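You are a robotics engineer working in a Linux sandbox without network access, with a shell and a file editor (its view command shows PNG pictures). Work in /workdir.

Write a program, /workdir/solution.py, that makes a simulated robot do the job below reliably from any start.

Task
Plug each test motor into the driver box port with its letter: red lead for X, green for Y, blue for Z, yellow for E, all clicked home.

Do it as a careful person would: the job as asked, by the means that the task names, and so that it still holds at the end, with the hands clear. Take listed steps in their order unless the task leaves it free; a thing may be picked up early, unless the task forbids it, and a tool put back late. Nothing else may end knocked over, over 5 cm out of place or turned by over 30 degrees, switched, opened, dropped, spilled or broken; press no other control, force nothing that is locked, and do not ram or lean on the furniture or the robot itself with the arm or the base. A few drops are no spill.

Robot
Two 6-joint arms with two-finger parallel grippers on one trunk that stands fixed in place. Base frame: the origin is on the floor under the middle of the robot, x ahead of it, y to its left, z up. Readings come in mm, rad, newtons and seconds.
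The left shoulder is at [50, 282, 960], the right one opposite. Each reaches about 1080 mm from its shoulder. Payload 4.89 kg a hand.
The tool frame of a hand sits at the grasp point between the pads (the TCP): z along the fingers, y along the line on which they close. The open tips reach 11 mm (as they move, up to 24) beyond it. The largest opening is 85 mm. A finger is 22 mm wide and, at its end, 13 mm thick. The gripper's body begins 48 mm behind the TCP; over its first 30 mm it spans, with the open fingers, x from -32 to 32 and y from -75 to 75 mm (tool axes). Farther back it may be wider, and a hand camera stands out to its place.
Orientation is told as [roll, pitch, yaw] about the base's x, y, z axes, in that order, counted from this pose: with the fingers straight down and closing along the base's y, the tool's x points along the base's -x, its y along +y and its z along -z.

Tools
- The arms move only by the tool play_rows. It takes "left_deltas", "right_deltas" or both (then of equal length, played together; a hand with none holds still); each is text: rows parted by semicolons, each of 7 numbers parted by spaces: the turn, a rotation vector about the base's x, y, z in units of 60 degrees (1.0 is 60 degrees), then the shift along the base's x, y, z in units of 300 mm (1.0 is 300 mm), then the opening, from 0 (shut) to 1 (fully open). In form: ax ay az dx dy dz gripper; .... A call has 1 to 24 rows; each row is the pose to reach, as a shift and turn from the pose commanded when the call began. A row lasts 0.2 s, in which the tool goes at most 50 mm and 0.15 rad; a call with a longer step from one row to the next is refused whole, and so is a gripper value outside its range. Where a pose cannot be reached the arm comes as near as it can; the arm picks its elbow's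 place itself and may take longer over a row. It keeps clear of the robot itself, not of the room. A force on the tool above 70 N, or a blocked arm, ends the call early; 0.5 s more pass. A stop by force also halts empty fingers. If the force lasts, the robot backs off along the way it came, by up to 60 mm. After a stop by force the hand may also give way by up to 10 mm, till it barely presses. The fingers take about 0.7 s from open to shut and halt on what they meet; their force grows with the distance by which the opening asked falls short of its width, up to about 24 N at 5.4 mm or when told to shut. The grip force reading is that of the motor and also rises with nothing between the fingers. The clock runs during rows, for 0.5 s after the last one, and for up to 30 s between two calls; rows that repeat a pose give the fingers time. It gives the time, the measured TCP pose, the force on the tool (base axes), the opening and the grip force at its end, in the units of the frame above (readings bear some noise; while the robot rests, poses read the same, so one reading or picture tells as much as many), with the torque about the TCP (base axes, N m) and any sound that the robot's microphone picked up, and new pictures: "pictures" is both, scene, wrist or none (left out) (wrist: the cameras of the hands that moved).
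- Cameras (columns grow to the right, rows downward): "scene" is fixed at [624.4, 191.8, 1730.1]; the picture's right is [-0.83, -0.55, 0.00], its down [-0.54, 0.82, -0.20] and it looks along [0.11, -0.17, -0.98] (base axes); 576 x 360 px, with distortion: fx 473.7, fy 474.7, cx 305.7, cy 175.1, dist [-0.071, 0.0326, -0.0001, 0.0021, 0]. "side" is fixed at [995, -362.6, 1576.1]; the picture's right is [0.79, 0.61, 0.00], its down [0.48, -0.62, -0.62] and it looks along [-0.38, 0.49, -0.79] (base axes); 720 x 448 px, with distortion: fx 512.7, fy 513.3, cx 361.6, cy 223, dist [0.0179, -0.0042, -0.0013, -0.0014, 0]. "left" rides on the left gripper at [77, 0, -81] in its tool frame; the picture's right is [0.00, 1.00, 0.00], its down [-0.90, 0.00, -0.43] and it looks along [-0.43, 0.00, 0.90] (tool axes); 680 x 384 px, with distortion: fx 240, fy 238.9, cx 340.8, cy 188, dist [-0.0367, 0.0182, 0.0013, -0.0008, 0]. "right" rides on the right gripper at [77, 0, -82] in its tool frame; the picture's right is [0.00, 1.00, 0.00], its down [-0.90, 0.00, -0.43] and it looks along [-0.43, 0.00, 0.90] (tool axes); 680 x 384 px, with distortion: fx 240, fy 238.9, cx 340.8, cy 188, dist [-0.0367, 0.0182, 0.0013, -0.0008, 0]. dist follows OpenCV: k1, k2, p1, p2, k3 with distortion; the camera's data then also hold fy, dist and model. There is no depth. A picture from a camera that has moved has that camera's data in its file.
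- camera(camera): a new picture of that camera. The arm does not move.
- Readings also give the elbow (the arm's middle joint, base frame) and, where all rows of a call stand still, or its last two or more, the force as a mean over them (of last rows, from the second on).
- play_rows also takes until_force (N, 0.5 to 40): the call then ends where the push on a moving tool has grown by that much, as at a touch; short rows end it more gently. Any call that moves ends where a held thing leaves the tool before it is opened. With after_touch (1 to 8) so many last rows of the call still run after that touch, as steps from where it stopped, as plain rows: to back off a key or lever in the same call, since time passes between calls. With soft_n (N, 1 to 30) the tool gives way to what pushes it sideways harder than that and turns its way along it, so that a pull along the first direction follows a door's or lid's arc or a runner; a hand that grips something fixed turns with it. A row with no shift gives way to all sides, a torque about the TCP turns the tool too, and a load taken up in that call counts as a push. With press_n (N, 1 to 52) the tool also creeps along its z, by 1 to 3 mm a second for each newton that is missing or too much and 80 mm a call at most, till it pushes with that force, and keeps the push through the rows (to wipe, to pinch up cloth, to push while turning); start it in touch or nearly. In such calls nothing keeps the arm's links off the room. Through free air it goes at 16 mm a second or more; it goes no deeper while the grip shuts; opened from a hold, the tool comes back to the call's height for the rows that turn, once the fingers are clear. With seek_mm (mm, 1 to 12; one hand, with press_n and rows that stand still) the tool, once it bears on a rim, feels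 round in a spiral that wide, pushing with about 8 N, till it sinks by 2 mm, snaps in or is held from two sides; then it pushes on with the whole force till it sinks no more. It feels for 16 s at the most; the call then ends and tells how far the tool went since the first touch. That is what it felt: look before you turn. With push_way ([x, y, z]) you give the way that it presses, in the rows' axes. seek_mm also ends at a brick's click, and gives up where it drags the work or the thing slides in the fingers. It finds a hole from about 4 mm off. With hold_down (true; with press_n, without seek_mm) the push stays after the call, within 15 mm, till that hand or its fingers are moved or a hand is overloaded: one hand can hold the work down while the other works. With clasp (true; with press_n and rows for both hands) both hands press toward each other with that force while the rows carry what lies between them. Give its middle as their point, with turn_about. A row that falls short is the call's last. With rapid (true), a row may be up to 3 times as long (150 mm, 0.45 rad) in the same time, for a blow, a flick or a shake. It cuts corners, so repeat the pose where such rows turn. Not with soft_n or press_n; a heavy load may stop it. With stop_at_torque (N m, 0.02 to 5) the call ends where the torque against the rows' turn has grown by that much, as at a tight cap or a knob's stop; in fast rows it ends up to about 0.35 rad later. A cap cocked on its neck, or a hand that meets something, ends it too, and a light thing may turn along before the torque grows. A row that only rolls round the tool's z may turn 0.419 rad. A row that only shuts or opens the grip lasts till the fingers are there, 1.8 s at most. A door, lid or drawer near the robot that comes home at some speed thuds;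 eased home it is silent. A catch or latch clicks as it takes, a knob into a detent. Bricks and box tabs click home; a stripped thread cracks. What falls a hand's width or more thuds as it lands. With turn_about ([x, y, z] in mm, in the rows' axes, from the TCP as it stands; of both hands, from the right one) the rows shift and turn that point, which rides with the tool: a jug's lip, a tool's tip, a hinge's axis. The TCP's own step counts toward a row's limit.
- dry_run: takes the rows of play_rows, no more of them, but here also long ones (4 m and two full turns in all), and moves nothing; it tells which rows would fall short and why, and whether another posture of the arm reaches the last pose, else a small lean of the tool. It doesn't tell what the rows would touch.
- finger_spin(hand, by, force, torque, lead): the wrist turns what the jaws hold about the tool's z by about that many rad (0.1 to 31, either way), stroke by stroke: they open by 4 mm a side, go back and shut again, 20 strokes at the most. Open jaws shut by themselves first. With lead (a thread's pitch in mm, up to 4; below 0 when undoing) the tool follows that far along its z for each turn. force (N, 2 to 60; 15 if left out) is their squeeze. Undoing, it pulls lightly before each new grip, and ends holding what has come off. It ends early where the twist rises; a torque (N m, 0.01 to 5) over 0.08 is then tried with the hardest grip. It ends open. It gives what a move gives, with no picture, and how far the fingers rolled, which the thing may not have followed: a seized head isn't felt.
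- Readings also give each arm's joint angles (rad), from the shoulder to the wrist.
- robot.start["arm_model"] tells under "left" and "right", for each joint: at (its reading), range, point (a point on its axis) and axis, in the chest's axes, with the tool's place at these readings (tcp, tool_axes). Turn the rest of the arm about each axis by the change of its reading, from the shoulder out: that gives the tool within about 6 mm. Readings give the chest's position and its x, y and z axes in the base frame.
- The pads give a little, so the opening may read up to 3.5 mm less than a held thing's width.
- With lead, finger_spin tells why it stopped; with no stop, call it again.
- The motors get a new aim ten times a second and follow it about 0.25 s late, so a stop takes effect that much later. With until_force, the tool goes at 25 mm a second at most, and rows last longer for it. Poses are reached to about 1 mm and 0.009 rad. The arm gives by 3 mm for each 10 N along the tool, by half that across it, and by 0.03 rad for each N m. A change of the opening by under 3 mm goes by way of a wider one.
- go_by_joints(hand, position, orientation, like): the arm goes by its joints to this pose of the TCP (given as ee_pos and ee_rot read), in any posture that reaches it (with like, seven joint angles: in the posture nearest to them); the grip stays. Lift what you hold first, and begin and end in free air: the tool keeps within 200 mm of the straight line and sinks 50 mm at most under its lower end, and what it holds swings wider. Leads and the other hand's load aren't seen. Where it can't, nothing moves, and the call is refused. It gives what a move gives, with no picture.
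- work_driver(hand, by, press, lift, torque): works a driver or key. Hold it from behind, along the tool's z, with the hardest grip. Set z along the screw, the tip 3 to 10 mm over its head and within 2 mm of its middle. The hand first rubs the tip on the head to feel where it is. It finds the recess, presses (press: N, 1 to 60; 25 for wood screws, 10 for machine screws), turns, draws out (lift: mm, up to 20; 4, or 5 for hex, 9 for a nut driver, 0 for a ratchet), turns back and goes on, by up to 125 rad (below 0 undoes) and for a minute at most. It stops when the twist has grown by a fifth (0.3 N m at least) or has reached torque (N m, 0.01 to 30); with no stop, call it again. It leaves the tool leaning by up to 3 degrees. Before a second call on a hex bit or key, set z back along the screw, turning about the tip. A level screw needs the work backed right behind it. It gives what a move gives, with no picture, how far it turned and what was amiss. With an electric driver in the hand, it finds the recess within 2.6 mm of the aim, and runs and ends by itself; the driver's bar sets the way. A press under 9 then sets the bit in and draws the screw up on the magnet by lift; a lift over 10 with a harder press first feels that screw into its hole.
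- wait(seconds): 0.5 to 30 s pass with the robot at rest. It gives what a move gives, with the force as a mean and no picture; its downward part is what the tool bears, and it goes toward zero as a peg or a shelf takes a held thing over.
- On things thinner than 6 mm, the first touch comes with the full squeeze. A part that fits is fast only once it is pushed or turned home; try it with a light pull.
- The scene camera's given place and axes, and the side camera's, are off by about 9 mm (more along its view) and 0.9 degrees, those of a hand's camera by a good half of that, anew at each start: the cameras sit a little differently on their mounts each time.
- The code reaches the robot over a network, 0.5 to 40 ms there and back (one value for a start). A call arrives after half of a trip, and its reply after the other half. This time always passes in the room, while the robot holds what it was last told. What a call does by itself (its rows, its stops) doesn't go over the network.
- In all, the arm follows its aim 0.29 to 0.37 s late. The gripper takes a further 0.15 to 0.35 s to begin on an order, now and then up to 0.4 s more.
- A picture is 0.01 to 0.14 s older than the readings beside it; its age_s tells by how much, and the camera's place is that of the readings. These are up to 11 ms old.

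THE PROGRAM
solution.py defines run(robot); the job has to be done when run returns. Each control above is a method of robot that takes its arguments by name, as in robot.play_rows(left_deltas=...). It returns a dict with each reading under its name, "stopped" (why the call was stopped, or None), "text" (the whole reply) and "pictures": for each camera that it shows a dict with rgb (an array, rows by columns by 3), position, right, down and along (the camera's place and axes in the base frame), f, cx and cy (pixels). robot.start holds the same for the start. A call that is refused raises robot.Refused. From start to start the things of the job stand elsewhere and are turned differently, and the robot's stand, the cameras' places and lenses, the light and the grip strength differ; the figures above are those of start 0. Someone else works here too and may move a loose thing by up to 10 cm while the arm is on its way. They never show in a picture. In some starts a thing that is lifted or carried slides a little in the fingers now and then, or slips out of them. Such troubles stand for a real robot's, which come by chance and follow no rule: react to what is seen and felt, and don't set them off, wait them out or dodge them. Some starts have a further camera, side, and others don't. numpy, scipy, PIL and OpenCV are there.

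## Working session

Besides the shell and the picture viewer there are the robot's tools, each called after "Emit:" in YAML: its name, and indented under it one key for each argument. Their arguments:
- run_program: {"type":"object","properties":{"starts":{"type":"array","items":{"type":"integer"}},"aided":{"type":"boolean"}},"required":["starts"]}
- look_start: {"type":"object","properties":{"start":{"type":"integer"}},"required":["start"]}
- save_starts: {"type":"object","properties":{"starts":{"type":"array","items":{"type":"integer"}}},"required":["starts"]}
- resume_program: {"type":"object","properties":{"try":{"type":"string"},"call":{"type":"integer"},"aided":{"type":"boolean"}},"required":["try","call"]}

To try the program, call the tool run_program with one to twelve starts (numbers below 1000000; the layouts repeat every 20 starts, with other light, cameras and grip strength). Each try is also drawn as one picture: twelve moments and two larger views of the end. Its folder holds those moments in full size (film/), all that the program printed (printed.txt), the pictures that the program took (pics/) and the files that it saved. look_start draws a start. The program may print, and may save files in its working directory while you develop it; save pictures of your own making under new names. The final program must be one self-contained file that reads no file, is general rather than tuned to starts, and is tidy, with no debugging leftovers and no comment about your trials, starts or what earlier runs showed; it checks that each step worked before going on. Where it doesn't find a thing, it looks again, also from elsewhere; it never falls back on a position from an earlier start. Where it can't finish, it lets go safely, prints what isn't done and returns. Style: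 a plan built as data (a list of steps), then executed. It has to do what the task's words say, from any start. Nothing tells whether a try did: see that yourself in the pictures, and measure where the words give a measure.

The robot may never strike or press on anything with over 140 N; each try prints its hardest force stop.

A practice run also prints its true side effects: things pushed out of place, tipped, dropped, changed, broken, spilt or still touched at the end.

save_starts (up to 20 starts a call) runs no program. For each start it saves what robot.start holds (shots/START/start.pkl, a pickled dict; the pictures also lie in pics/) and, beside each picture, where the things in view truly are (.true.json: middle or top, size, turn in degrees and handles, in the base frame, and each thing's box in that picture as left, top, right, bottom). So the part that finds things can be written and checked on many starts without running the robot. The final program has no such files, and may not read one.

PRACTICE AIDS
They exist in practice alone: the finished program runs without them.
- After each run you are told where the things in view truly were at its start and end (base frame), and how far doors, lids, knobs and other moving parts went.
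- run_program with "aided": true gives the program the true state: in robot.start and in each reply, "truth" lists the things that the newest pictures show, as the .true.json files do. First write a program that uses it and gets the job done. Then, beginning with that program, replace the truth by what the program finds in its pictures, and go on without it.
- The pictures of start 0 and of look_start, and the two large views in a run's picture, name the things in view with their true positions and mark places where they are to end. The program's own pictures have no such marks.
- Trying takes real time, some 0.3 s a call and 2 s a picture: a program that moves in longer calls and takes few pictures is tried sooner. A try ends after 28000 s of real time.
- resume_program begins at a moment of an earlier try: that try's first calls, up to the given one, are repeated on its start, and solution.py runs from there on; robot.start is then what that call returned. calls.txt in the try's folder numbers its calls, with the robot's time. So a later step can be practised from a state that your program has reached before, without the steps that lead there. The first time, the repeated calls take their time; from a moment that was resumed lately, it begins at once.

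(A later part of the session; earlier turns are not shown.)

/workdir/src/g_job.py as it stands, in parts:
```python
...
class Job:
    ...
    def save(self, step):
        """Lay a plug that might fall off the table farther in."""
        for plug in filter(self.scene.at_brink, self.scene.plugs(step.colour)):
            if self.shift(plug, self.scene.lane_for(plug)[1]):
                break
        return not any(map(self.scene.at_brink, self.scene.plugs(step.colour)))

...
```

Emit:
run_program:
  starts: [340,341,342,343,344,345,346,347,348,349]

```text
start 340: the program ran to its end; ended at 686 s after 273 calls; force stops 0; side effects: none; picture: runs/035_start340/film.png
truly, at the start (base frame, mm): red motor lead middle [776.0, 141.0, 742.0]; red plug middle [826.0, 325.0, 746.0], turned -15.0 degrees; red plug middle [725.0, -42.0, 746.0], turned 165.0 degrees; green motor lead middle [702.0, 28.0, 742.0]; green plug middle [710.0, 218.0, 746.0], turned -2.0 degrees; green plug middle [694.0, -162.0, 746.0], turned 178.0 degrees; blue motor lead middle [863.0, 135.0, 742.0]; blue plug middle [865.0, 321.0, 746.0], turned -12.0 degrees; blue plug middle [875.0, -51.0, 746.0], turned 177.0 degrees; yellow motor lead middle [864.0, 92.0, 744.0]; yellow plug middle [881.0, 279.0, 746.0], turned -1.0 degrees; yellow plug middle [856.0, -96.0, 746.0], turned -178.0 degrees; flank rib middle [737.0, -303.0, 778.0], turned -90.0 degrees; loin rib middle [737.0, -395.0, 773.0], turned -90.0 degrees
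truly, at the end (base frame, mm): red motor lead middle [790.0, 26.0, 752.0]; red plug middle [880.0, 127.0, 766.0], turned -90.0 degrees; red plug middle [880.0, -80.0, 766.0], turned -90.0 degrees; green motor lead middle [790.0, 193.0, 753.0]; green plug middle [880.0, 295.0, 766.0], turned -90.0 degrees; green plug middle [880.0, 89.0, 766.0], turned -90.0 degrees; blue motor lead middle [812.0, -19.0, 757.0]; blue plug middle [880.0, 51.0, 766.0], turned -90.0 degrees; blue plug middle [880.0, -155.0, 766.0], turned -92.0 degrees; yellow motor lead middle [810.0, 90.0, 756.0]; yellow plug middle [880.0, 220.0, 766.0], turned -89.0 degrees; yellow plug middle [879.0, 12.0, 767.0], turned -86.0 degrees; flank rib middle [737.0, -303.0, 778.0], turned -90.0 degrees; chest rib middle [849.0, -303.0, 781.0], turned -90.0 degrees; neck frill middle [905.0, -307.0, 780.0], turned -90.0 degrees; loin rib middle [737.0, -395.0, 773.0], turned -90.0 degrees
What was held has slipped out of the fingers.
All four leads are clicked home.

start 341: the program ran to its end; ended at 523 s after 228 calls; force stops 0; side effects: none; picture: runs/035_start341/film.png
truly, at the start (base frame, mm): red motor lead middle [800.0, 98.0, 742.0]; red plug middle [812.0, 288.0, 746.0], turned -3.0 degrees; red plug middle [789.0, -91.0, 746.0], turned 177.0 degrees; green motor lead middle [761.0, 160.0, 743.0]; green plug middle [732.0, 341.0, 746.0], turned 21.0 degrees; green plug middle [715.0, -20.0, 746.0], turned 151.0 degrees; blue motor lead middle [720.0, 70.0, 742.0]; blue plug middle [694.0, 258.0, 746.0], turned 5.0 degrees; blue plug middle [730.0, -117.0, 746.0], turned 174.0 degrees; yellow motor lead middle [874.0, 73.0, 742.0]; yellow plug middle [866.0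, 263.0, 746.0], turned 2.0 degrees; yellow plug middle [881.0, -117.0, 746.0], turned -178.0 degrees; flank rib middle [737.0, -303.0, 778.0], turned -90.0 degrees; loin rib middle [737.0, -395.0, 773.0], turned -90.0 degrees; small tail bone middle [737.0, -467.0, 767.0], turned -90.0 degrees; chest rib middle [849.0, -303.0, 781.0], turned -90.0 degrees
truly, at the end (base frame, mm): red motor lead middle [790.0, 21.0, 752.0]; red plug middle [880.0, 126.0, 766.0], turned -90.0 degrees; red plug middle [880.0, -80.0, 766.0], turned -90.0 degrees; green motor lead middle [790.0, 191.0, 754.0]; green plug middle [880.0, 294.0, 766.0], turned -90.0 degrees; green plug middle [880.0, 89.0, 766.0], turned -90.0 degrees; blue motor lead middle [789.0, -53.0, 754.0]; blue plug middle [880.0, 51.0, 766.0], turned -90.0 degrees; blue plug middle [880.0, -155.0, 766.0], turned -90.0 degrees; yellow motor lead middle [791.0, 111.0, 752.0]; yellow plug middle [880.0, 219.0, 766.0], turned -90.0 degrees; yellow plug middle [880.0, 13.0, 766.0], turned -90.0 degrees; flank rib middle [737.0, -303.0, 778.0], turned -90.0 degrees; chest rib middle [849.0, -303.0, 781.0], turned -90.0 degrees; neck frill middle [905.0, -307.0, 780.0], turned -90.0 degrees; loin rib middle [737.0, -395.0, 773.0], turned -90.0 degrees
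All four leads are clicked home.

start 342: the program ran to its end; ended at 582 s after 225 calls; force stops 0; side effects: none; picture: runs/035_start342/film.png
truly, at the start (base frame, mm): red motor lead middle [816.0, 168.0, 742.0]; red plug middle [800.0, 357.0, 746.0], turned 6.0 degrees; red plug middle [822.0, -21.0, 746.0], turned -179.0 degrees; green motor lead middle [650.0, 141.0, 742.0]; green plug middle [642.0, 331.0, 746.0], turned 3.0 degrees; green plug middle [659.0, -49.0, 746.0], turned -177.0 degrees; blue motor lead middle [696.0, 73.0, 742.0]; blue plug middle [701.0, 263.0, 746.0], turned -2.0 degrees; blue plug middle [691.0, -117.0, 746.0], turned 178.0 degrees; yellow motor lead middle [790.0, 100.0, 742.0]; yellow plug middle [768.0, 288.0, 746.0], turned 8.0 degrees; yellow plug middle [806.0, -89.0, 746.0], turned -177.0 degrees; flank rib middle [687.0, -253.0, 778.0], turned -90.0 degrees; loin rib middle [687.0, -345.0, 773.0], turned -90.0 degrees; chest rib middle [799.0, -253.0, 781.0], turned -90.0 degrees
truly, at the end (base frame, mm): red motor lead middle [741.0, 78.0, 752.0]; red plug middle [830.0, 177.0, 766.0], turned -90.0 degrees; red plug middle [830.0, -30.0, 766.0], turned -90.0 degrees; green motor lead middle [740.0, 242.0, 753.0]; green plug middle [830.0, 345.0, 766.0], turned -90.0 degrees; green plug middle [830.0, 139.0, 766.0], turned -90.0 degrees; blue motor lead middle [742.0, 9.0, 753.0]; blue plug middle [830.0, 101.0, 766.0], turned -90.0 degrees; blue plug middle [830.0, -105.0, 766.0], turned -90.0 degrees; yellow motor lead middle [741.0, 160.0, 752.0]; yellow plug middle [830.0, 269.0, 766.0], turned -90.0 degrees; yellow plug middle [830.0, 63.0, 766.0], turned -90.0 degrees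; flank rib middle [687.0, -253.0, 778.0], turned -90.0 degrees; chest rib middle [799.0, -253.0, 781.0], turned -90.0 degrees; neck frill middle [855.0, -257.0, 780.0], turned -90.0 degrees; loin rib middle [687.0, -345.0, 773.0], turned -90.0 degrees
All four leads are clicked home.

start 343: the program ran to its end; ended at 620 s after 243 calls; force stops 0; side effects: none; picture: runs/035_start343/film.png
truly, at the start (base frame, mm): red motor lead middle [757.0, 95.0, 742.0]; red plug middle [770.0, 284.0, 746.0], turned -4.0 degrees; red plug middle [744.0, -95.0, 746.0], turned 176.0 degrees; green motor lead middle [689.0, -33.0, 742.0]; green plug middle [677.0, 156.0, 746.0], turned 4.0 degrees; green plug middle [701.0, -223.0, 746.0], turned -176.0 degrees; blue motor lead middle [748.0, 213.0, 742.0]; blue plug middle [784.0, 400.0, 746.0], turned -11.0 degrees; blue plug middle [711.0, 27.0, 746.0], turned 169.0 degrees; yellow motor lead middle [792.0, -17.0, 742.0]; yellow plug middle [788.0, 173.0, 746.0], turned 1.0 degrees; yellow plug middle [796.0, -207.0, 746.0], turned -179.0 degrees; flank rib middle [687.0, -303.0, 778.0], turned -90.0 degrees; chest rib middle [799.0, -303.0, 781.0], turned -90.0 degrees; loin rib middle [687.0, -395.0, 773.0], turned -90.0 degrees
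truly, at the end (base frame, mm): red motor lead middle [740.0, 22.0, 753.0]; red plug middle [830.0, 127.0, 766.0], turned -90.0 degrees; red plug middle [830.0, -80.0, 767.0], turned -90.0 degrees; green motor lead middle [740.0, 189.0, 754.0]; green plug middle [830.0, 295.0, 766.0], turned -90.0 degrees; green plug middle [830.0, 89.0, 766.0], turned -90.0 degrees; blue motor lead middle [740.0, -51.0, 754.0]; blue plug middle [830.0, 51.0, 766.0], turned -90.0 degrees; blue plug middle [830.0, -156.0, 766.0], turned -90.0 degrees; yellow motor lead middle [741.0, 111.0, 752.0]; yellow plug middle [830.0, 220.0, 766.0], turned -90.0 degrees; yellow plug middle [830.0, 13.0, 766.0], turned -90.0 degrees; flank rib middle [687.0, -303.0, 778.0], turned -90.0 degrees; chest rib middle [799.0, -303.0, 781.0], turned -90.0 degrees; neck frill middle [855.0, -307.0, 780.0], turned -90.0 degrees; loin rib middle [687.0, -395.0, 773.0], turned -90.0 degrees
All four leads are clicked home.

start 344: the program ran to its end; ended at 552 s after 213 calls; force stops 0; side effects: none; picture: runs/035_start344/film.png
truly, at the start (base frame, mm): red motor lead middle [791.0, 60.0, 742.0]; red plug middle [799.0, 250.0, 746.0], turned -2.0 degrees; red plug middle [783.0, -130.0, 746.0], turned 178.0 degrees; green motor lead middle [726.0, 178.0, 742.0]; green plug middle [750.0, 366.0, 746.0], turned -7.0 degrees; green plug middle [703.0, -11.0, 746.0], turned 173.0 degrees; blue motor lead middle [787.0, 238.0, 742.0]; blue plug middle [827.0, 424.0, 746.0], turned -12.0 degrees; blue plug middle [747.0, 53.0, 746.0], turned 168.0 degrees; yellow motor lead middle [817.0, 136.0, 742.0]; yellow plug middle [820.0, 326.0, 746.0], turned -4.0 degrees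; yellow plug middle [821.0, -54.0, 746.0], turned -179.0 degrees; flank rib middle [737.0, -253.0, 778.0], turned -90.0 degrees; loin rib middle [737.0, -345.0, 773.0], turned -90.0 degrees
truly, at the end (base frame, mm): red motor lead middle [790.0, 71.0, 752.0]; red plug middle [880.0, 176.0, 766.0], turned -90.0 degrees; red plug middle [880.0, -30.0, 766.0], turned -90.0 degrees; green motor lead middle [790.0, 243.0, 754.0]; green plug middle [880.0, 344.0, 766.0], turned -90.0 degrees; green plug middle [880.0, 139.0, 766.0], turned -90.0 degrees; blue motor lead middle [790.0, -1.0, 754.0]; blue plug middle [880.0, 100.0, 766.0], turned -90.0 degrees; blue plug middle [880.0, -105.0, 766.0], turned -90.0 degrees; yellow motor lead middle [791.0, 161.0, 752.0]; yellow plug middle [880.0, 270.0, 766.0], turned -90.0 degrees; yellow plug middle [880.0, 63.0, 766.0], turned -90.0 degrees; flank rib middle [737.0, -253.0, 778.0], turned -90.0 degrees; chest rib middle [849.0, -253.0, 781.0], turned -90.0 degrees; neck frill middle [905.0, -257.0, 780.0], turned -90.0 degrees; loin rib middle [737.0, -345.0, 773.0], turned -90.0 degrees
All four leads are clicked home.

start 345: the program ran to its end; ended at 512 s after 202 calls; force stops 0; side effects: none; picture: runs/035_start345/film.png
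truly, at the start (base frame, mm): red motor lead middle [771.0, 135.0, 742.0]; red plug middle [747.0, 324.0, 746.0], turned 7.0 degrees; red plug middle [794.0, -53.0, 746.0], turned -173.0 degrees; green motor lead middle [705.0, -52.0, 742.0]; green plug middle [716.0, 138.0, 746.0], turned -3.0 degrees; green plug middle [694.0, -242.0, 746.0], turned 177.0 degrees; blue motor lead middle [726.0, 10.0, 742.0]; blue plug middle [735.0, 199.0, 746.0], turned -3.0 degrees; blue plug middle [717.0, -180.0, 746.0], turned 177.0 degrees; yellow motor lead middle [834.0, 46.0, 742.0]; yellow plug middle [840.0, 236.0, 746.0], turned -2.0 degrees; yellow plug middle [829.0, -144.0, 746.0], turned 178.0 degrees; flank rib middle [737.0, -303.0, 778.0], turned -90.0 degrees; loin rib middle [737.0, -395.0, 773.0], turned -90.0 degrees
truly, at the end (base frame, mm): red motor lead middle [790.0, 23.0, 754.0]; red plug middle [880.0, 127.0, 766.0], turned -90.0 degrees; red plug middle [880.0, -80.0, 766.0], turned -90.0 degrees; green motor lead middle [790.0, 192.0, 753.0]; green plug middle [880.0, 295.0, 766.0], turned -90.0 degrees; green plug middle [880.0, 88.0, 766.0], turned -90.0 degrees; blue motor lead middle [791.0, -45.0, 752.0]; blue plug middle [880.0, 50.0, 766.0], turned -90.0 degrees; blue plug middle [880.0, -155.0, 766.0], turned -90.0 degrees; yellow motor lead middle [791.0, 111.0, 751.0]; yellow plug middle [880.0, 220.0, 766.0], turned -90.0 degrees; yellow plug middle [880.0, 12.0, 766.0], turned -90.0 degrees; flank rib middle [737.0, -303.0, 778.0], turned -90.0 degrees; chest rib middle [849.0, -303.0, 781.0], turned -90.0 degrees; neck frill middle [905.0, -307.0, 780.0], turned -90.0 degrees; loin rib middle [737.0, -395.0, 773.0], turned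 -90.0 degrees
All four leads are clicked home.

start 346: the program ran to its end; ended at 541 s after 220 calls; force stops 0; side effects: none; picture: runs/035_start346/film.png
truly, at the start (base frame, mm): red motor lead middle [827.0, 122.0, 742.0]; red plug middle [832.0, 312.0, 746.0], turned -1.0 degrees; red plug middle [823.0, -68.0, 746.0], turned 179.0 degrees; green motor lead middle [648.0, 102.0, 742.0]; green plug middle [663.0, 291.0, 746.0], turned -5.0 degrees; green plug middle [633.0, -88.0, 746.0], turned 175.0 degrees; blue motor lead middle [730.0, -17.0, 744.0]; blue plug middle [700.0, 166.0, 746.0], turned -3.0 degrees; blue plug middle [785.0, -197.0, 746.0], turned -167.0 degrees; yellow motor lead middle [752.0, 89.0, 742.0]; yellow plug middle [769.0, 277.0, 746.0], turned -5.0 degrees; yellow plug middle [722.0, -99.0, 746.0], turned 171.0 degrees; flank rib middle [687.0, -303.0, 778.0], turned -90.0 degrees; loin rib middle [687.0, -395.0, 773.0], turned -90.0 degrees; chest rib middle [799.0, -303.0, 781.0], turned -90.0 degrees
truly, at the end (base frame, mm): red motor lead middle [741.0, 28.0, 752.0]; red plug middle [830.0, 127.0, 766.0], turned -90.0 degrees; red plug middle [830.0, -80.0, 766.0], turned -90.0 degrees; green motor lead middle [740.0, 194.0, 753.0]; green plug middle [830.0, 295.0, 766.0], turned -90.0 degrees; green plug middle [830.0, 89.0, 766.0], turned -90.0 degrees; blue motor lead middle [741.0, -45.0, 754.0]; blue plug middle [830.0, 51.0, 766.0], turned -90.0 degrees; blue plug middle [830.0, -155.0, 766.0], turned -90.0 degrees; yellow motor lead middle [742.0, 106.0, 753.0]; yellow plug middle [830.0, 220.0, 766.0], turned -90.0 degrees; yellow plug middle [830.0, 13.0, 766.0], turned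 -90.0 degrees; flank rib middle [687.0, -303.0, 778.0], turned -90.0 degrees; chest rib middle [799.0, -303.0, 781.0], turned -90.0 degrees; neck frill middle [855.0, -307.0, 780.0], turned -90.0 degrees; loin rib middle [687.0, -395.0, 773.0], turned -90.0 degrees
All four leads are clicked home.

start 347: the program ran to its end; ended at 1895 s after 680 calls; force stops 0; side effects: none; picture: runs/035_start347/film.png
truly, at the start (base frame, mm): red motor lead middle [788.0, 253.0, 742.0]; red plug middle [822.0, 440.0, 746.0], turned -11.0 degrees; red plug middle [768.0, 64.0, 746.0], turned 179.0 degrees; green motor lead middle [747.0, 16.0, 742.0]; green plug middle [719.0, 204.0, 746.0], turned 6.0 degrees; green plug middle [777.0, -172.0, 746.0], turned -171.0 degrees; blue motor lead middle [705.0, 194.0, 742.0]; blue plug middle [681.0, 383.0, 746.0], turned 7.0 degrees; blue plug middle [729.0, 6.0, 746.0], turned -173.0 degrees; yellow motor lead middle [797.0, 1.0, 744.0]; yellow plug middle [764.0, 187.0, 746.0], turned 10.0 degrees; yellow plug middle [853.0, -173.0, 749.0], turned -169.0 degrees; flank rib middle [687.0, -253.0, 778.0], turned -90.0 degrees; chest rib middle [799.0, -253.0, 781.0], turned -90.0 degrees
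truly, at the end (base frame, mm): red motor lead middle [740.0, 74.0, 753.0]; red plug middle [830.0, 177.0, 766.0], turned -91.0 degrees; red plug middle [830.0, -30.0, 766.0], turned -90.0 degrees; green motor lead middle [740.0, 241.0, 753.0]; green plug middle [830.0, 345.0, 766.0], turned -90.0 degrees; green plug middle [830.0, 139.0, 766.0], turned -90.0 degrees; blue motor lead middle [740.0, -1.0, 772.0]; blue plug middle [830.0, 101.0, 766.0], turned -90.0 degrees; blue plug middle [830.0, -105.0, 766.0], turned -90.0 degrees; yellow motor lead middle [757.0, -15.0, 744.0]; yellow plug middle [661.0, 147.0, 752.0], turned -77.0 degrees; yellow plug middle [844.0, -175.0, 751.0], turned 173.0 degrees; flank rib middle [687.0, -253.0, 778.0], turned -90.0 degrees; chest rib middle [799.0, -253.0, 781.0], turned -90.0 degrees; neck frill middle [855.0, -257.0, 780.0], turned -90.0 degrees; loin rib middle [687.0, -345.0, 773.0], turned -90.0 degrees
Not done: no plug is clicked home in port E, motor E.

start 348: the program ran to its end; ended at 543 s after 211 calls; force stops 0; side effects: none; picture: runs/035_start348/film.png
truly, at the start (base frame, mm): red motor lead middle [862.0, 178.0, 743.0]; red plug middle [875.0, 361.0, 746.0], turned 11.0 degrees; red plug middle [765.0, 28.0, 750.0], turned 130.0 degrees; green motor lead middle [782.0, 128.0, 742.0]; green plug middle [784.0, 318.0, 746.0], turned -1.0 degrees; green plug middle [779.0, -62.0, 746.0], turned 179.0 degrees; blue motor lead middle [728.0, -4.0, 742.0]; blue plug middle [764.0, 183.0, 746.0], turned -11.0 degrees; blue plug middle [693.0, -190.0, 746.0], turned 169.0 degrees; yellow motor lead middle [832.0, 2.0, 744.0]; yellow plug middle [792.0, 180.0, 750.0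], turned 27.0 degrees; yellow plug middle [808.0, -184.0, 746.0], turned 164.0 degrees; flank rib middle [737.0, -303.0, 778.0], turned -90.0 degrees; loin rib middle [737.0, -395.0, 773.0], turned -90.0 degrees; chest rib middle [849.0, -303.0, 781.0], turned -90.0 degrees; dinosaur spine middle [793.0, -425.0, 772.0], turned -90.0 degrees
truly, at the end (base frame, mm): red motor lead middle [790.0, 25.0, 753.0]; red plug middle [880.0, 127.0, 766.0], turned -90.0 degrees; red plug middle [880.0, -80.0, 766.0], turned -90.0 degrees; green motor lead middle [791.0, 188.0, 752.0]; green plug middle [880.0, 295.0, 766.0], turned -90.0 degrees; green plug middle [880.0, 89.0, 766.0], turned -90.0 degrees; blue motor lead middle [792.0, -42.0, 754.0]; blue plug middle [880.0, 51.0, 766.0], turned -90.0 degrees; blue plug middle [880.0, -155.0, 766.0], turned -90.0 degrees; yellow motor lead middle [790.0, 114.0, 754.0]; yellow plug middle [880.0, 220.0, 766.0], turned -90.0 degrees; yellow plug middle [880.0, 12.0, 766.0], turned -90.0 degrees; flank rib middle [737.0, -303.0, 778.0], turned -90.0 degrees; chest rib middle [849.0, -303.0, 781.0], turned -90.0 degrees; neck frill middle [905.0, -307.0, 780.0], turned -90.0 degrees; loin rib middle [737.0, -395.0, 773.0], turned -90.0 degrees
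All four leads are clicked home.

start 349: the program ran to its end; ended at 520 s after 204 calls; force stops 0; side effects: none; picture: runs/035_start349/film.png
truly, at the start (base frame, mm): red motor lead middle [850.0, 197.0, 742.0]; red plug middle [832.0, 387.0, 746.0], turned 8.0 degrees; red plug middle [864.0, 8.0, 746.0], turned -175.0 degrees; green motor lead middle [771.0, 118.0, 742.0]; green plug middle [821.0, 301.0, 746.0], turned -17.0 degrees; green plug middle [718.0, -64.0, 746.0], turned 164.0 degrees; blue motor lead middle [782.0, -36.0, 744.0]; blue plug middle [745.0, 150.0, 746.0], turned 12.0 degrees; blue plug middle [812.0, -223.0, 746.0], turned -171.0 degrees; yellow motor lead middle [834.0, 31.0, 742.0]; yellow plug middle [830.0, 221.0, 746.0], turned 1.0 degrees; yellow plug middle [837.0, -159.0, 746.0], turned -179.0 degrees; flank rib middle [737.0, -303.0, 778.0], turned -90.0 degrees; loin rib middle [737.0, -395.0, 773.0], turned -90.0 degrees; chest rib middle [849.0, -303.0, 781.0], turned -90.0 degrees; dinosaur spine middle [793.0, -425.0, 772.0], turned -90.0 degrees
truly, at the end (base frame, mm): red motor lead middle [791.0, 28.0, 752.0]; red plug middle [880.0, 126.0, 766.0], turned -90.0 degrees; red plug middle [880.0, -80.0, 766.0], turned -90.0 degrees; green motor lead middle [790.0, 191.0, 753.0]; green plug middle [880.0, 295.0, 766.0], turned -90.0 degrees; green plug middle [880.0, 89.0, 766.0], turned -90.0 degrees; blue motor lead middle [792.0, -41.0, 754.0]; blue plug middle [880.0, 50.0, 766.0], turned -90.0 degrees; blue plug middle [880.0, -155.0, 766.0], turned -90.0 degrees; yellow motor lead middle [790.0, 115.0, 753.0]; yellow plug middle [880.0, 220.0, 766.0], turned -90.0 degrees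; yellow plug middle [879.0, 13.0, 767.0], turned -90.0 degrees; flank rib middle [737.0, -303.0, 778.0], turned -90.0 degrees; chest rib middle [849.0, -303.0, 781.0], turned -90.0 degrees; neck frill middle [905.0, -307.0, 780.0], turned -90.0 degrees; loin rib middle [737.0, -395.0, 773.0], turned -90.0 degrees
All four leads are clicked home.
```

View /workdir/runs/035_start347/film.png

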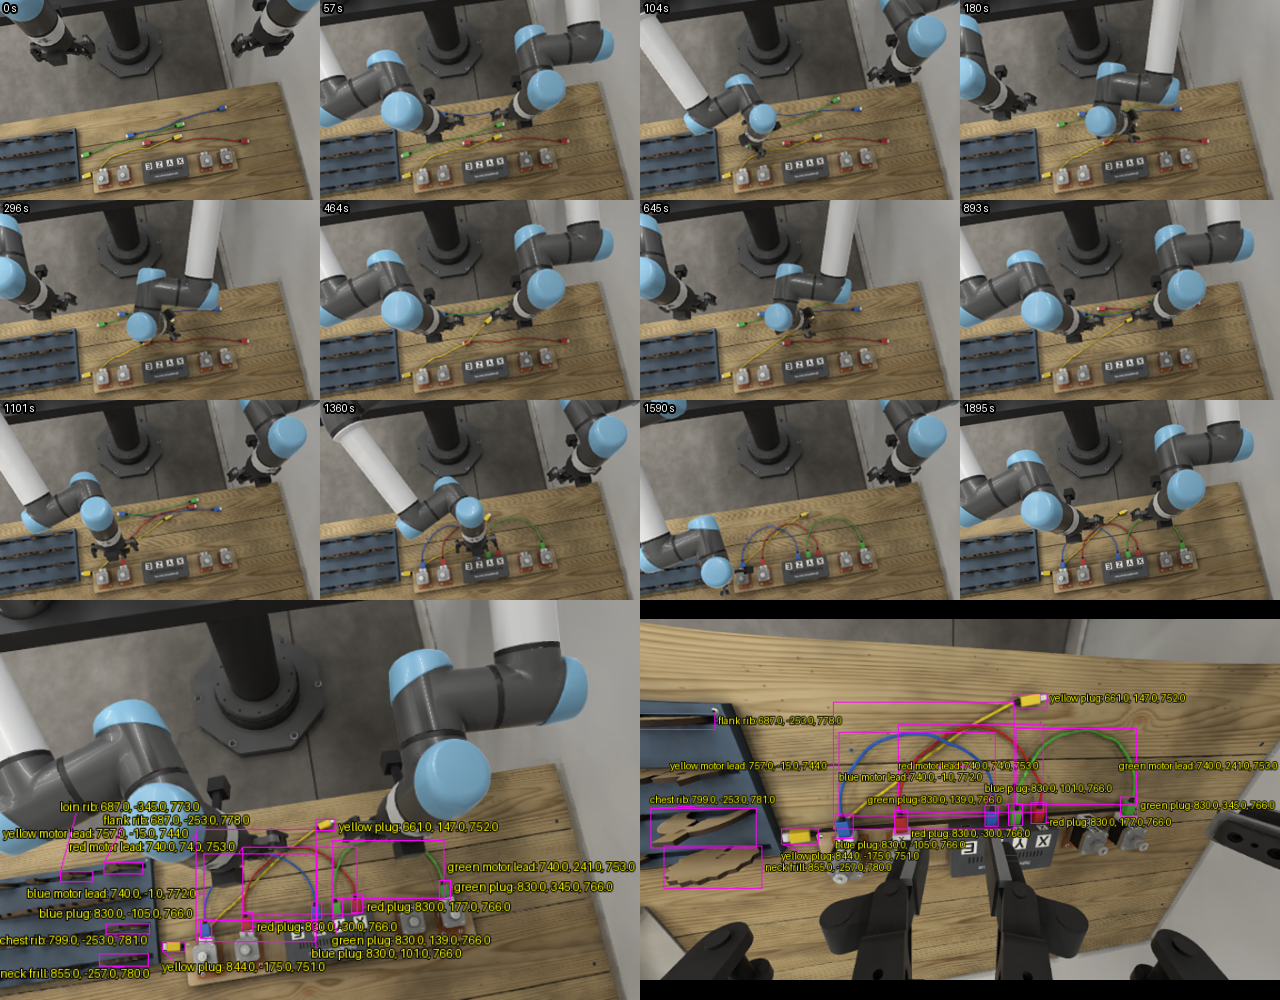

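View /workdir/runs/035_start340/film.png

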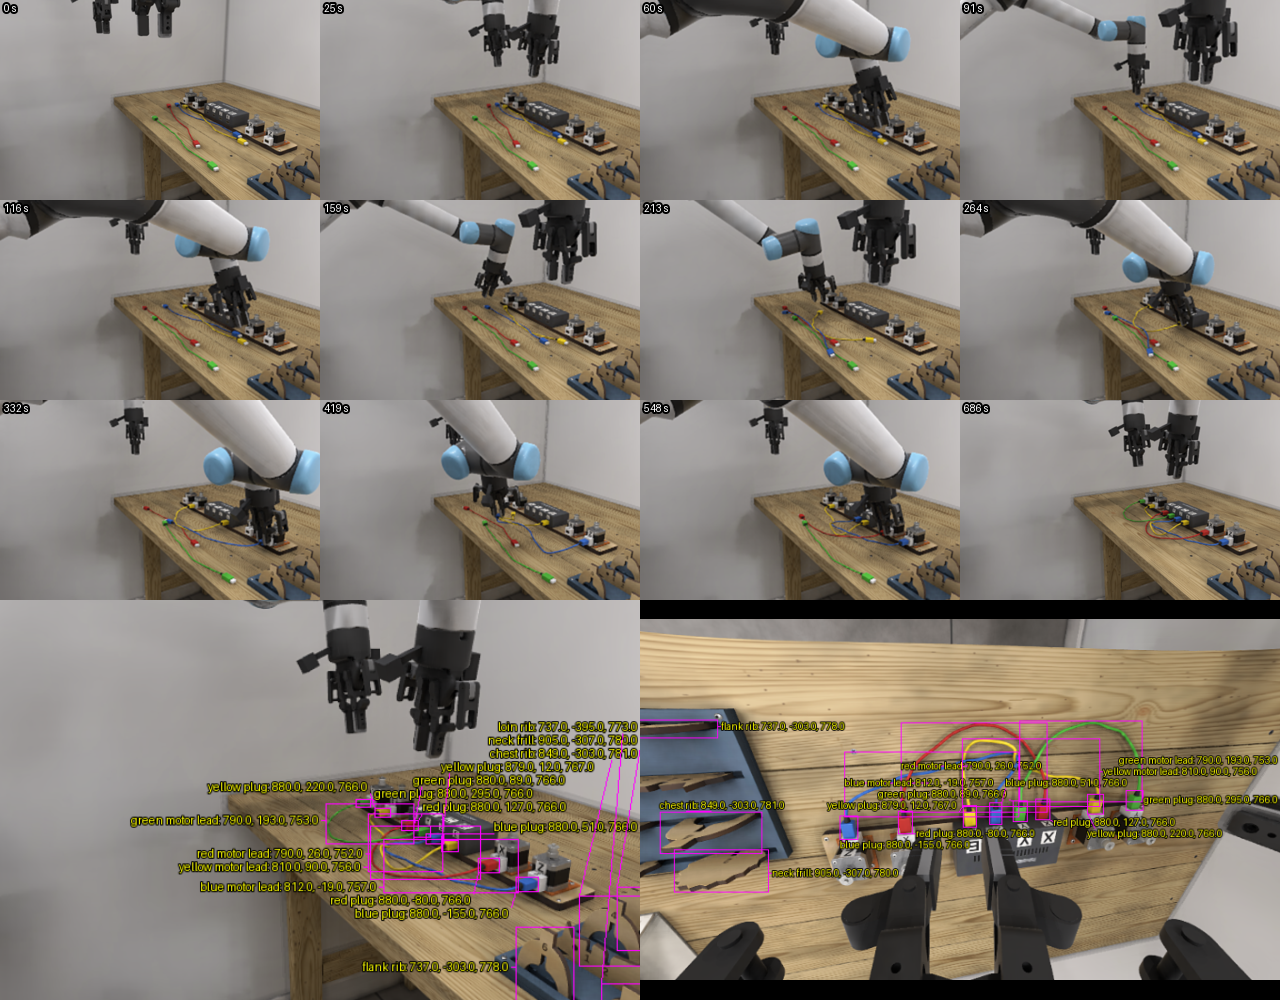

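```bash
cd /workdir; ls runs/035_start340 runs/035_start340/film; ls runs/035_start340/pics | tail -20; cat runs/035_start340/printed.txt; tail -40 runs/035_start340/calls.txt | cut -c1-220; ls runs | tr '\n' ' '
```

```text
runs/035_start340:
calls.txt
film
film.png
pics
printed.txt
solution.py

runs/035_start340/film:
00_0s.png
01_25s.png
02_60s.png
03_91s.png
04_116s.png
05_159s.png
06_213s.png
07_264s.png
08_332s.png
09_419s.png
10_548s.png
11_686s.png
281_left.json
281_left.png
286_left.json
286_left.png
290_left.json
290_left.png
299_left.json
299_left.png
299_right.json
299_right.png
302_left.json
302_left.png
307_left.json
307_left.png
310_left.json
310_left.png
319_left.json
319_left.png
319_right.json
319_right.png
What was held has slipped out of the fingers.
All four leads are clicked home.
234 589.9 s play_rows
235 592.2 s play_rows
236 597.9 s play_rows
237 598.8 s play_rows
238 600.3 s play_rows
239 601.5 s play_rows
240 604.4 s play_rows
241 606.1 s play_rows
242 607.0 s play_rows
243 620.6 s play_rows
244 627.2 s play_rows
245 628.1 s play_rows
246 629.2 s play_rows
247 630.3 s play_rows
248 631.7 s play_rows
249 638.8 s play_rows
250 640.1 s play_rows
251 642.1 s play_rows
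252 644.2 s play_rows
253 645.5 s play_rows
254 647.8 s play_rows
255 653.9 s play_rows
256 654.8 s play_rows
257 656.2 s play_rows
258 657.3 s play_rows
259 660.0 s play_rows
260 661.9 s play_rows
261 662.8 s play_rows
262 666.3 s play_rows
263 669.6 s play_rows
264 670.5 s play_rows
265 671.6 s play_rows
266 672.7 s play_rows
267 673.8 s play_rows
268 674.9 s play_rows
269 677.5 s play_rows
270 680.5 s play_rows
271 682.1 s play_rows
272 683.4 s play_rows
273 685.9 s play_rows
002_start0 003_start0 004_start0 005_start6 006_start21 006_start22 006_start24 006_start27 007_start40 007_start43 007_start46 007_start47 007_start48 007_start56 008_start63 008_start64 008_start66 009_start60 009_start61 009_start62 009_start66 009_start67 009_start68 009_start70 009_start71 009_start73 009_start75 009_start76 009_start79 010_start80 010_start81 010_start82 010_start86 010_start87 010_start88 010_start90 010_start91 010_start93 010_start95 010_start96 010_start99 011_start87 012_start87 013_start87 014_start87 015_start100 015_start101 015_start102 015_start105 015_start106 015_start108 015_start110 015_start111 015_start113 015_start115 015_start116 015_start119 016_start111 017_start111 018_start120 018_start121 018_start123 018_start124 018_start129 018_start130 018_start131 018_start132 018_start134 018_start136 018_start137 018_start138 019_start137 020_start140 020_start143 020_start147 020_start148 020_start149 020_start150 020_start151 020_start154 020_start155 020_start156 020_start157 020_start159 021_start161 021_start164 021_start165 021_start172 022_start161 022_start164 022_start165 022_start172 023_start180 023_start183 023_start188 023_start189 023_start190 023_start191 023_start195 023_start196 023_start197 023_start199 023_start208 023_start217 024_start165 024_start172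 025_start181 025_start182 025_start184 025_start185 025_start186 025_start192 025_start193 025_start194 025_start198 025_start216 025_start237 025_start257 026_start181 026_start185 026_start187 026_start207 027_start300 027_start301 027_start302 027_start303 027_start304 027_start305 027_start306 027_start307 027_start308 027_start309 028_start310 028_start311 028_start312 028_start313 028_start314 028_start315 028_start316 028_start317 028_start318 028_start319 029_start314 030_start314 031_start262 031_start265 031_start278 032_start320 032_start321 032_start322 032_start323 032_start324 032_start325 032_start326 032_start327 032_start328 032_start329 033_start330 033_start331 033_start332 033_start333 033_start334 033_start335 033_start336 033_start337 033_start338 033_start339 034_start256 034_start276 034_start296 034_start336 035_start340 035_start341 035_start342 035_start343 035_start344 035_start345 035_start346 035_start347 035_start348 035_start349 
```

```bash
cd /workdir && python - <<'E'
from PIL import Image
import glob
a=Image.open('runs/035_start340/pics/319_right.png'); b=Image.open('runs/035_start340/pics/319_left.png')
print(a.size)
W=Image.new('RGB',(1360,1536))
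W.paste(a.resize((1360,768),Image.LANCZOS),(0,0)); W.paste(b.resize((1360,768),Image.LANCZOS),(0,768))
W.save('v/end340.png')
print(sorted(glob.glob('runs/035_start347/pics/*.png'))[:40])
E
ls runs/011_start87 runs/012_start87 runs/013_start87 runs/014_start87; for r in 011 012 013 014; do echo == $r; cat runs/${r}_start87/printed.txt | tail -30 | cut -c1-200; done
```

```text
(680, 384)
['runs/035_start347/pics/000_left.png', 'runs/035_start347/pics/000_right.png', 'runs/035_start347/pics/000_scene.png', 'runs/035_start347/pics/000_side.png', 'runs/035_start347/pics/001_left.png', 'runs/035_start347/pics/001_right.png', 'runs/035_start347/pics/003_left.png', 'runs/035_start347/pics/003_right.png', 'runs/035_start347/pics/005_left.png', 'runs/035_start347/pics/005_right.png', 'runs/035_start347/pics/006_left.png', 'runs/035_start347/pics/006_right.png', 'runs/035_start347/pics/008_left.png', 'runs/035_start347/pics/008_right.png', 'runs/035_start347/pics/009_left.png', 'runs/035_start347/pics/009_right.png', 'runs/035_start347/pics/013_right.png', 'runs/035_start347/pics/023_left.png', 'runs/035_start347/pics/023_right.png', 'runs/035_start347/pics/027_left.png', 'runs/035_start347/pics/038_left.png', 'runs/035_start347/pics/038_right.png', 'runs/035_start347/pics/041_right.png', 'runs/035_start347/pics/052_left.png', 'runs/035_start347/pics/052_right.png', 'runs/035_start347/pics/056_left.png', 'runs/035_start347/pics/067_left.png', 'runs/035_start347/pics/067_right.png', 'runs/035_start347/pics/070_left.png', 'runs/035_start347/pics/081_left.png', 'runs/035_start347/pics/081_right.png', 'runs/035_start347/pics/084_left.png', 'runs/035_start347/pics/094_left.png', 'runs/035_start347/pics/094_right.png', 'runs/035_start347/pics/097_left.png', 'runs/035_start347/pics/108_left.png',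 'runs/035_start347/pics/108_right.png', 'runs/035_start347/pics/111_left.png', 'runs/035_start347/pics/122_left.png', 'runs/035_start347/pics/122_right.png']
runs/011_start87:
cal.pkl
calls.txt
film.png
log.txt
printed.txt
rec.pkl
solution.py

runs/012_start87:
cal.pkl
calls.txt
film.png
log.txt
printed.txt
rec.pkl
solution.py

runs/013_start87:
cal.pkl
calls.txt
film.png
log.txt
printed.txt
rec.pkl
solution.py

runs/014_start87:
cal.pkl
calls.txt
film.png
log.txt
printed.txt
rec.pkl
solution.py
== 011
== 012
== 013
Traceback (most recent call last):
  File "solution.py", line 1419, in run
    try: exp(_setup(robot))
         ~~~^^^^^^^^^^^^^^^
  File "solution.py", line 1406, in exp
    g=j.scene.by_sides(plug,plug.pose,[h]); held=j.take(plug,g,plug.pose)
                                                 ~~~~~~^^^^^^^^^^^^^^^^^^
  File "solution.py", line 1172, in take
    if not self.look_closer(plug, grasp):
           ~~~~~~~~~~~~~~~~^^^^^^^^^^^^^
  File "solution.py", line 1147, in look_closer
    views, lying = [self.hover(grasp)], levelled(plug.pose)
                    ~~~~~~~~~~^^^^^^^
  File "solution.py", line 1138, in hover
    arms, above = self.arms, grasp.pose.shifted(48 * EZ)
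                             ^^^^^^^^^^
AttributeError: 'NoneType' object has no attribute 'pose'
== 014
```

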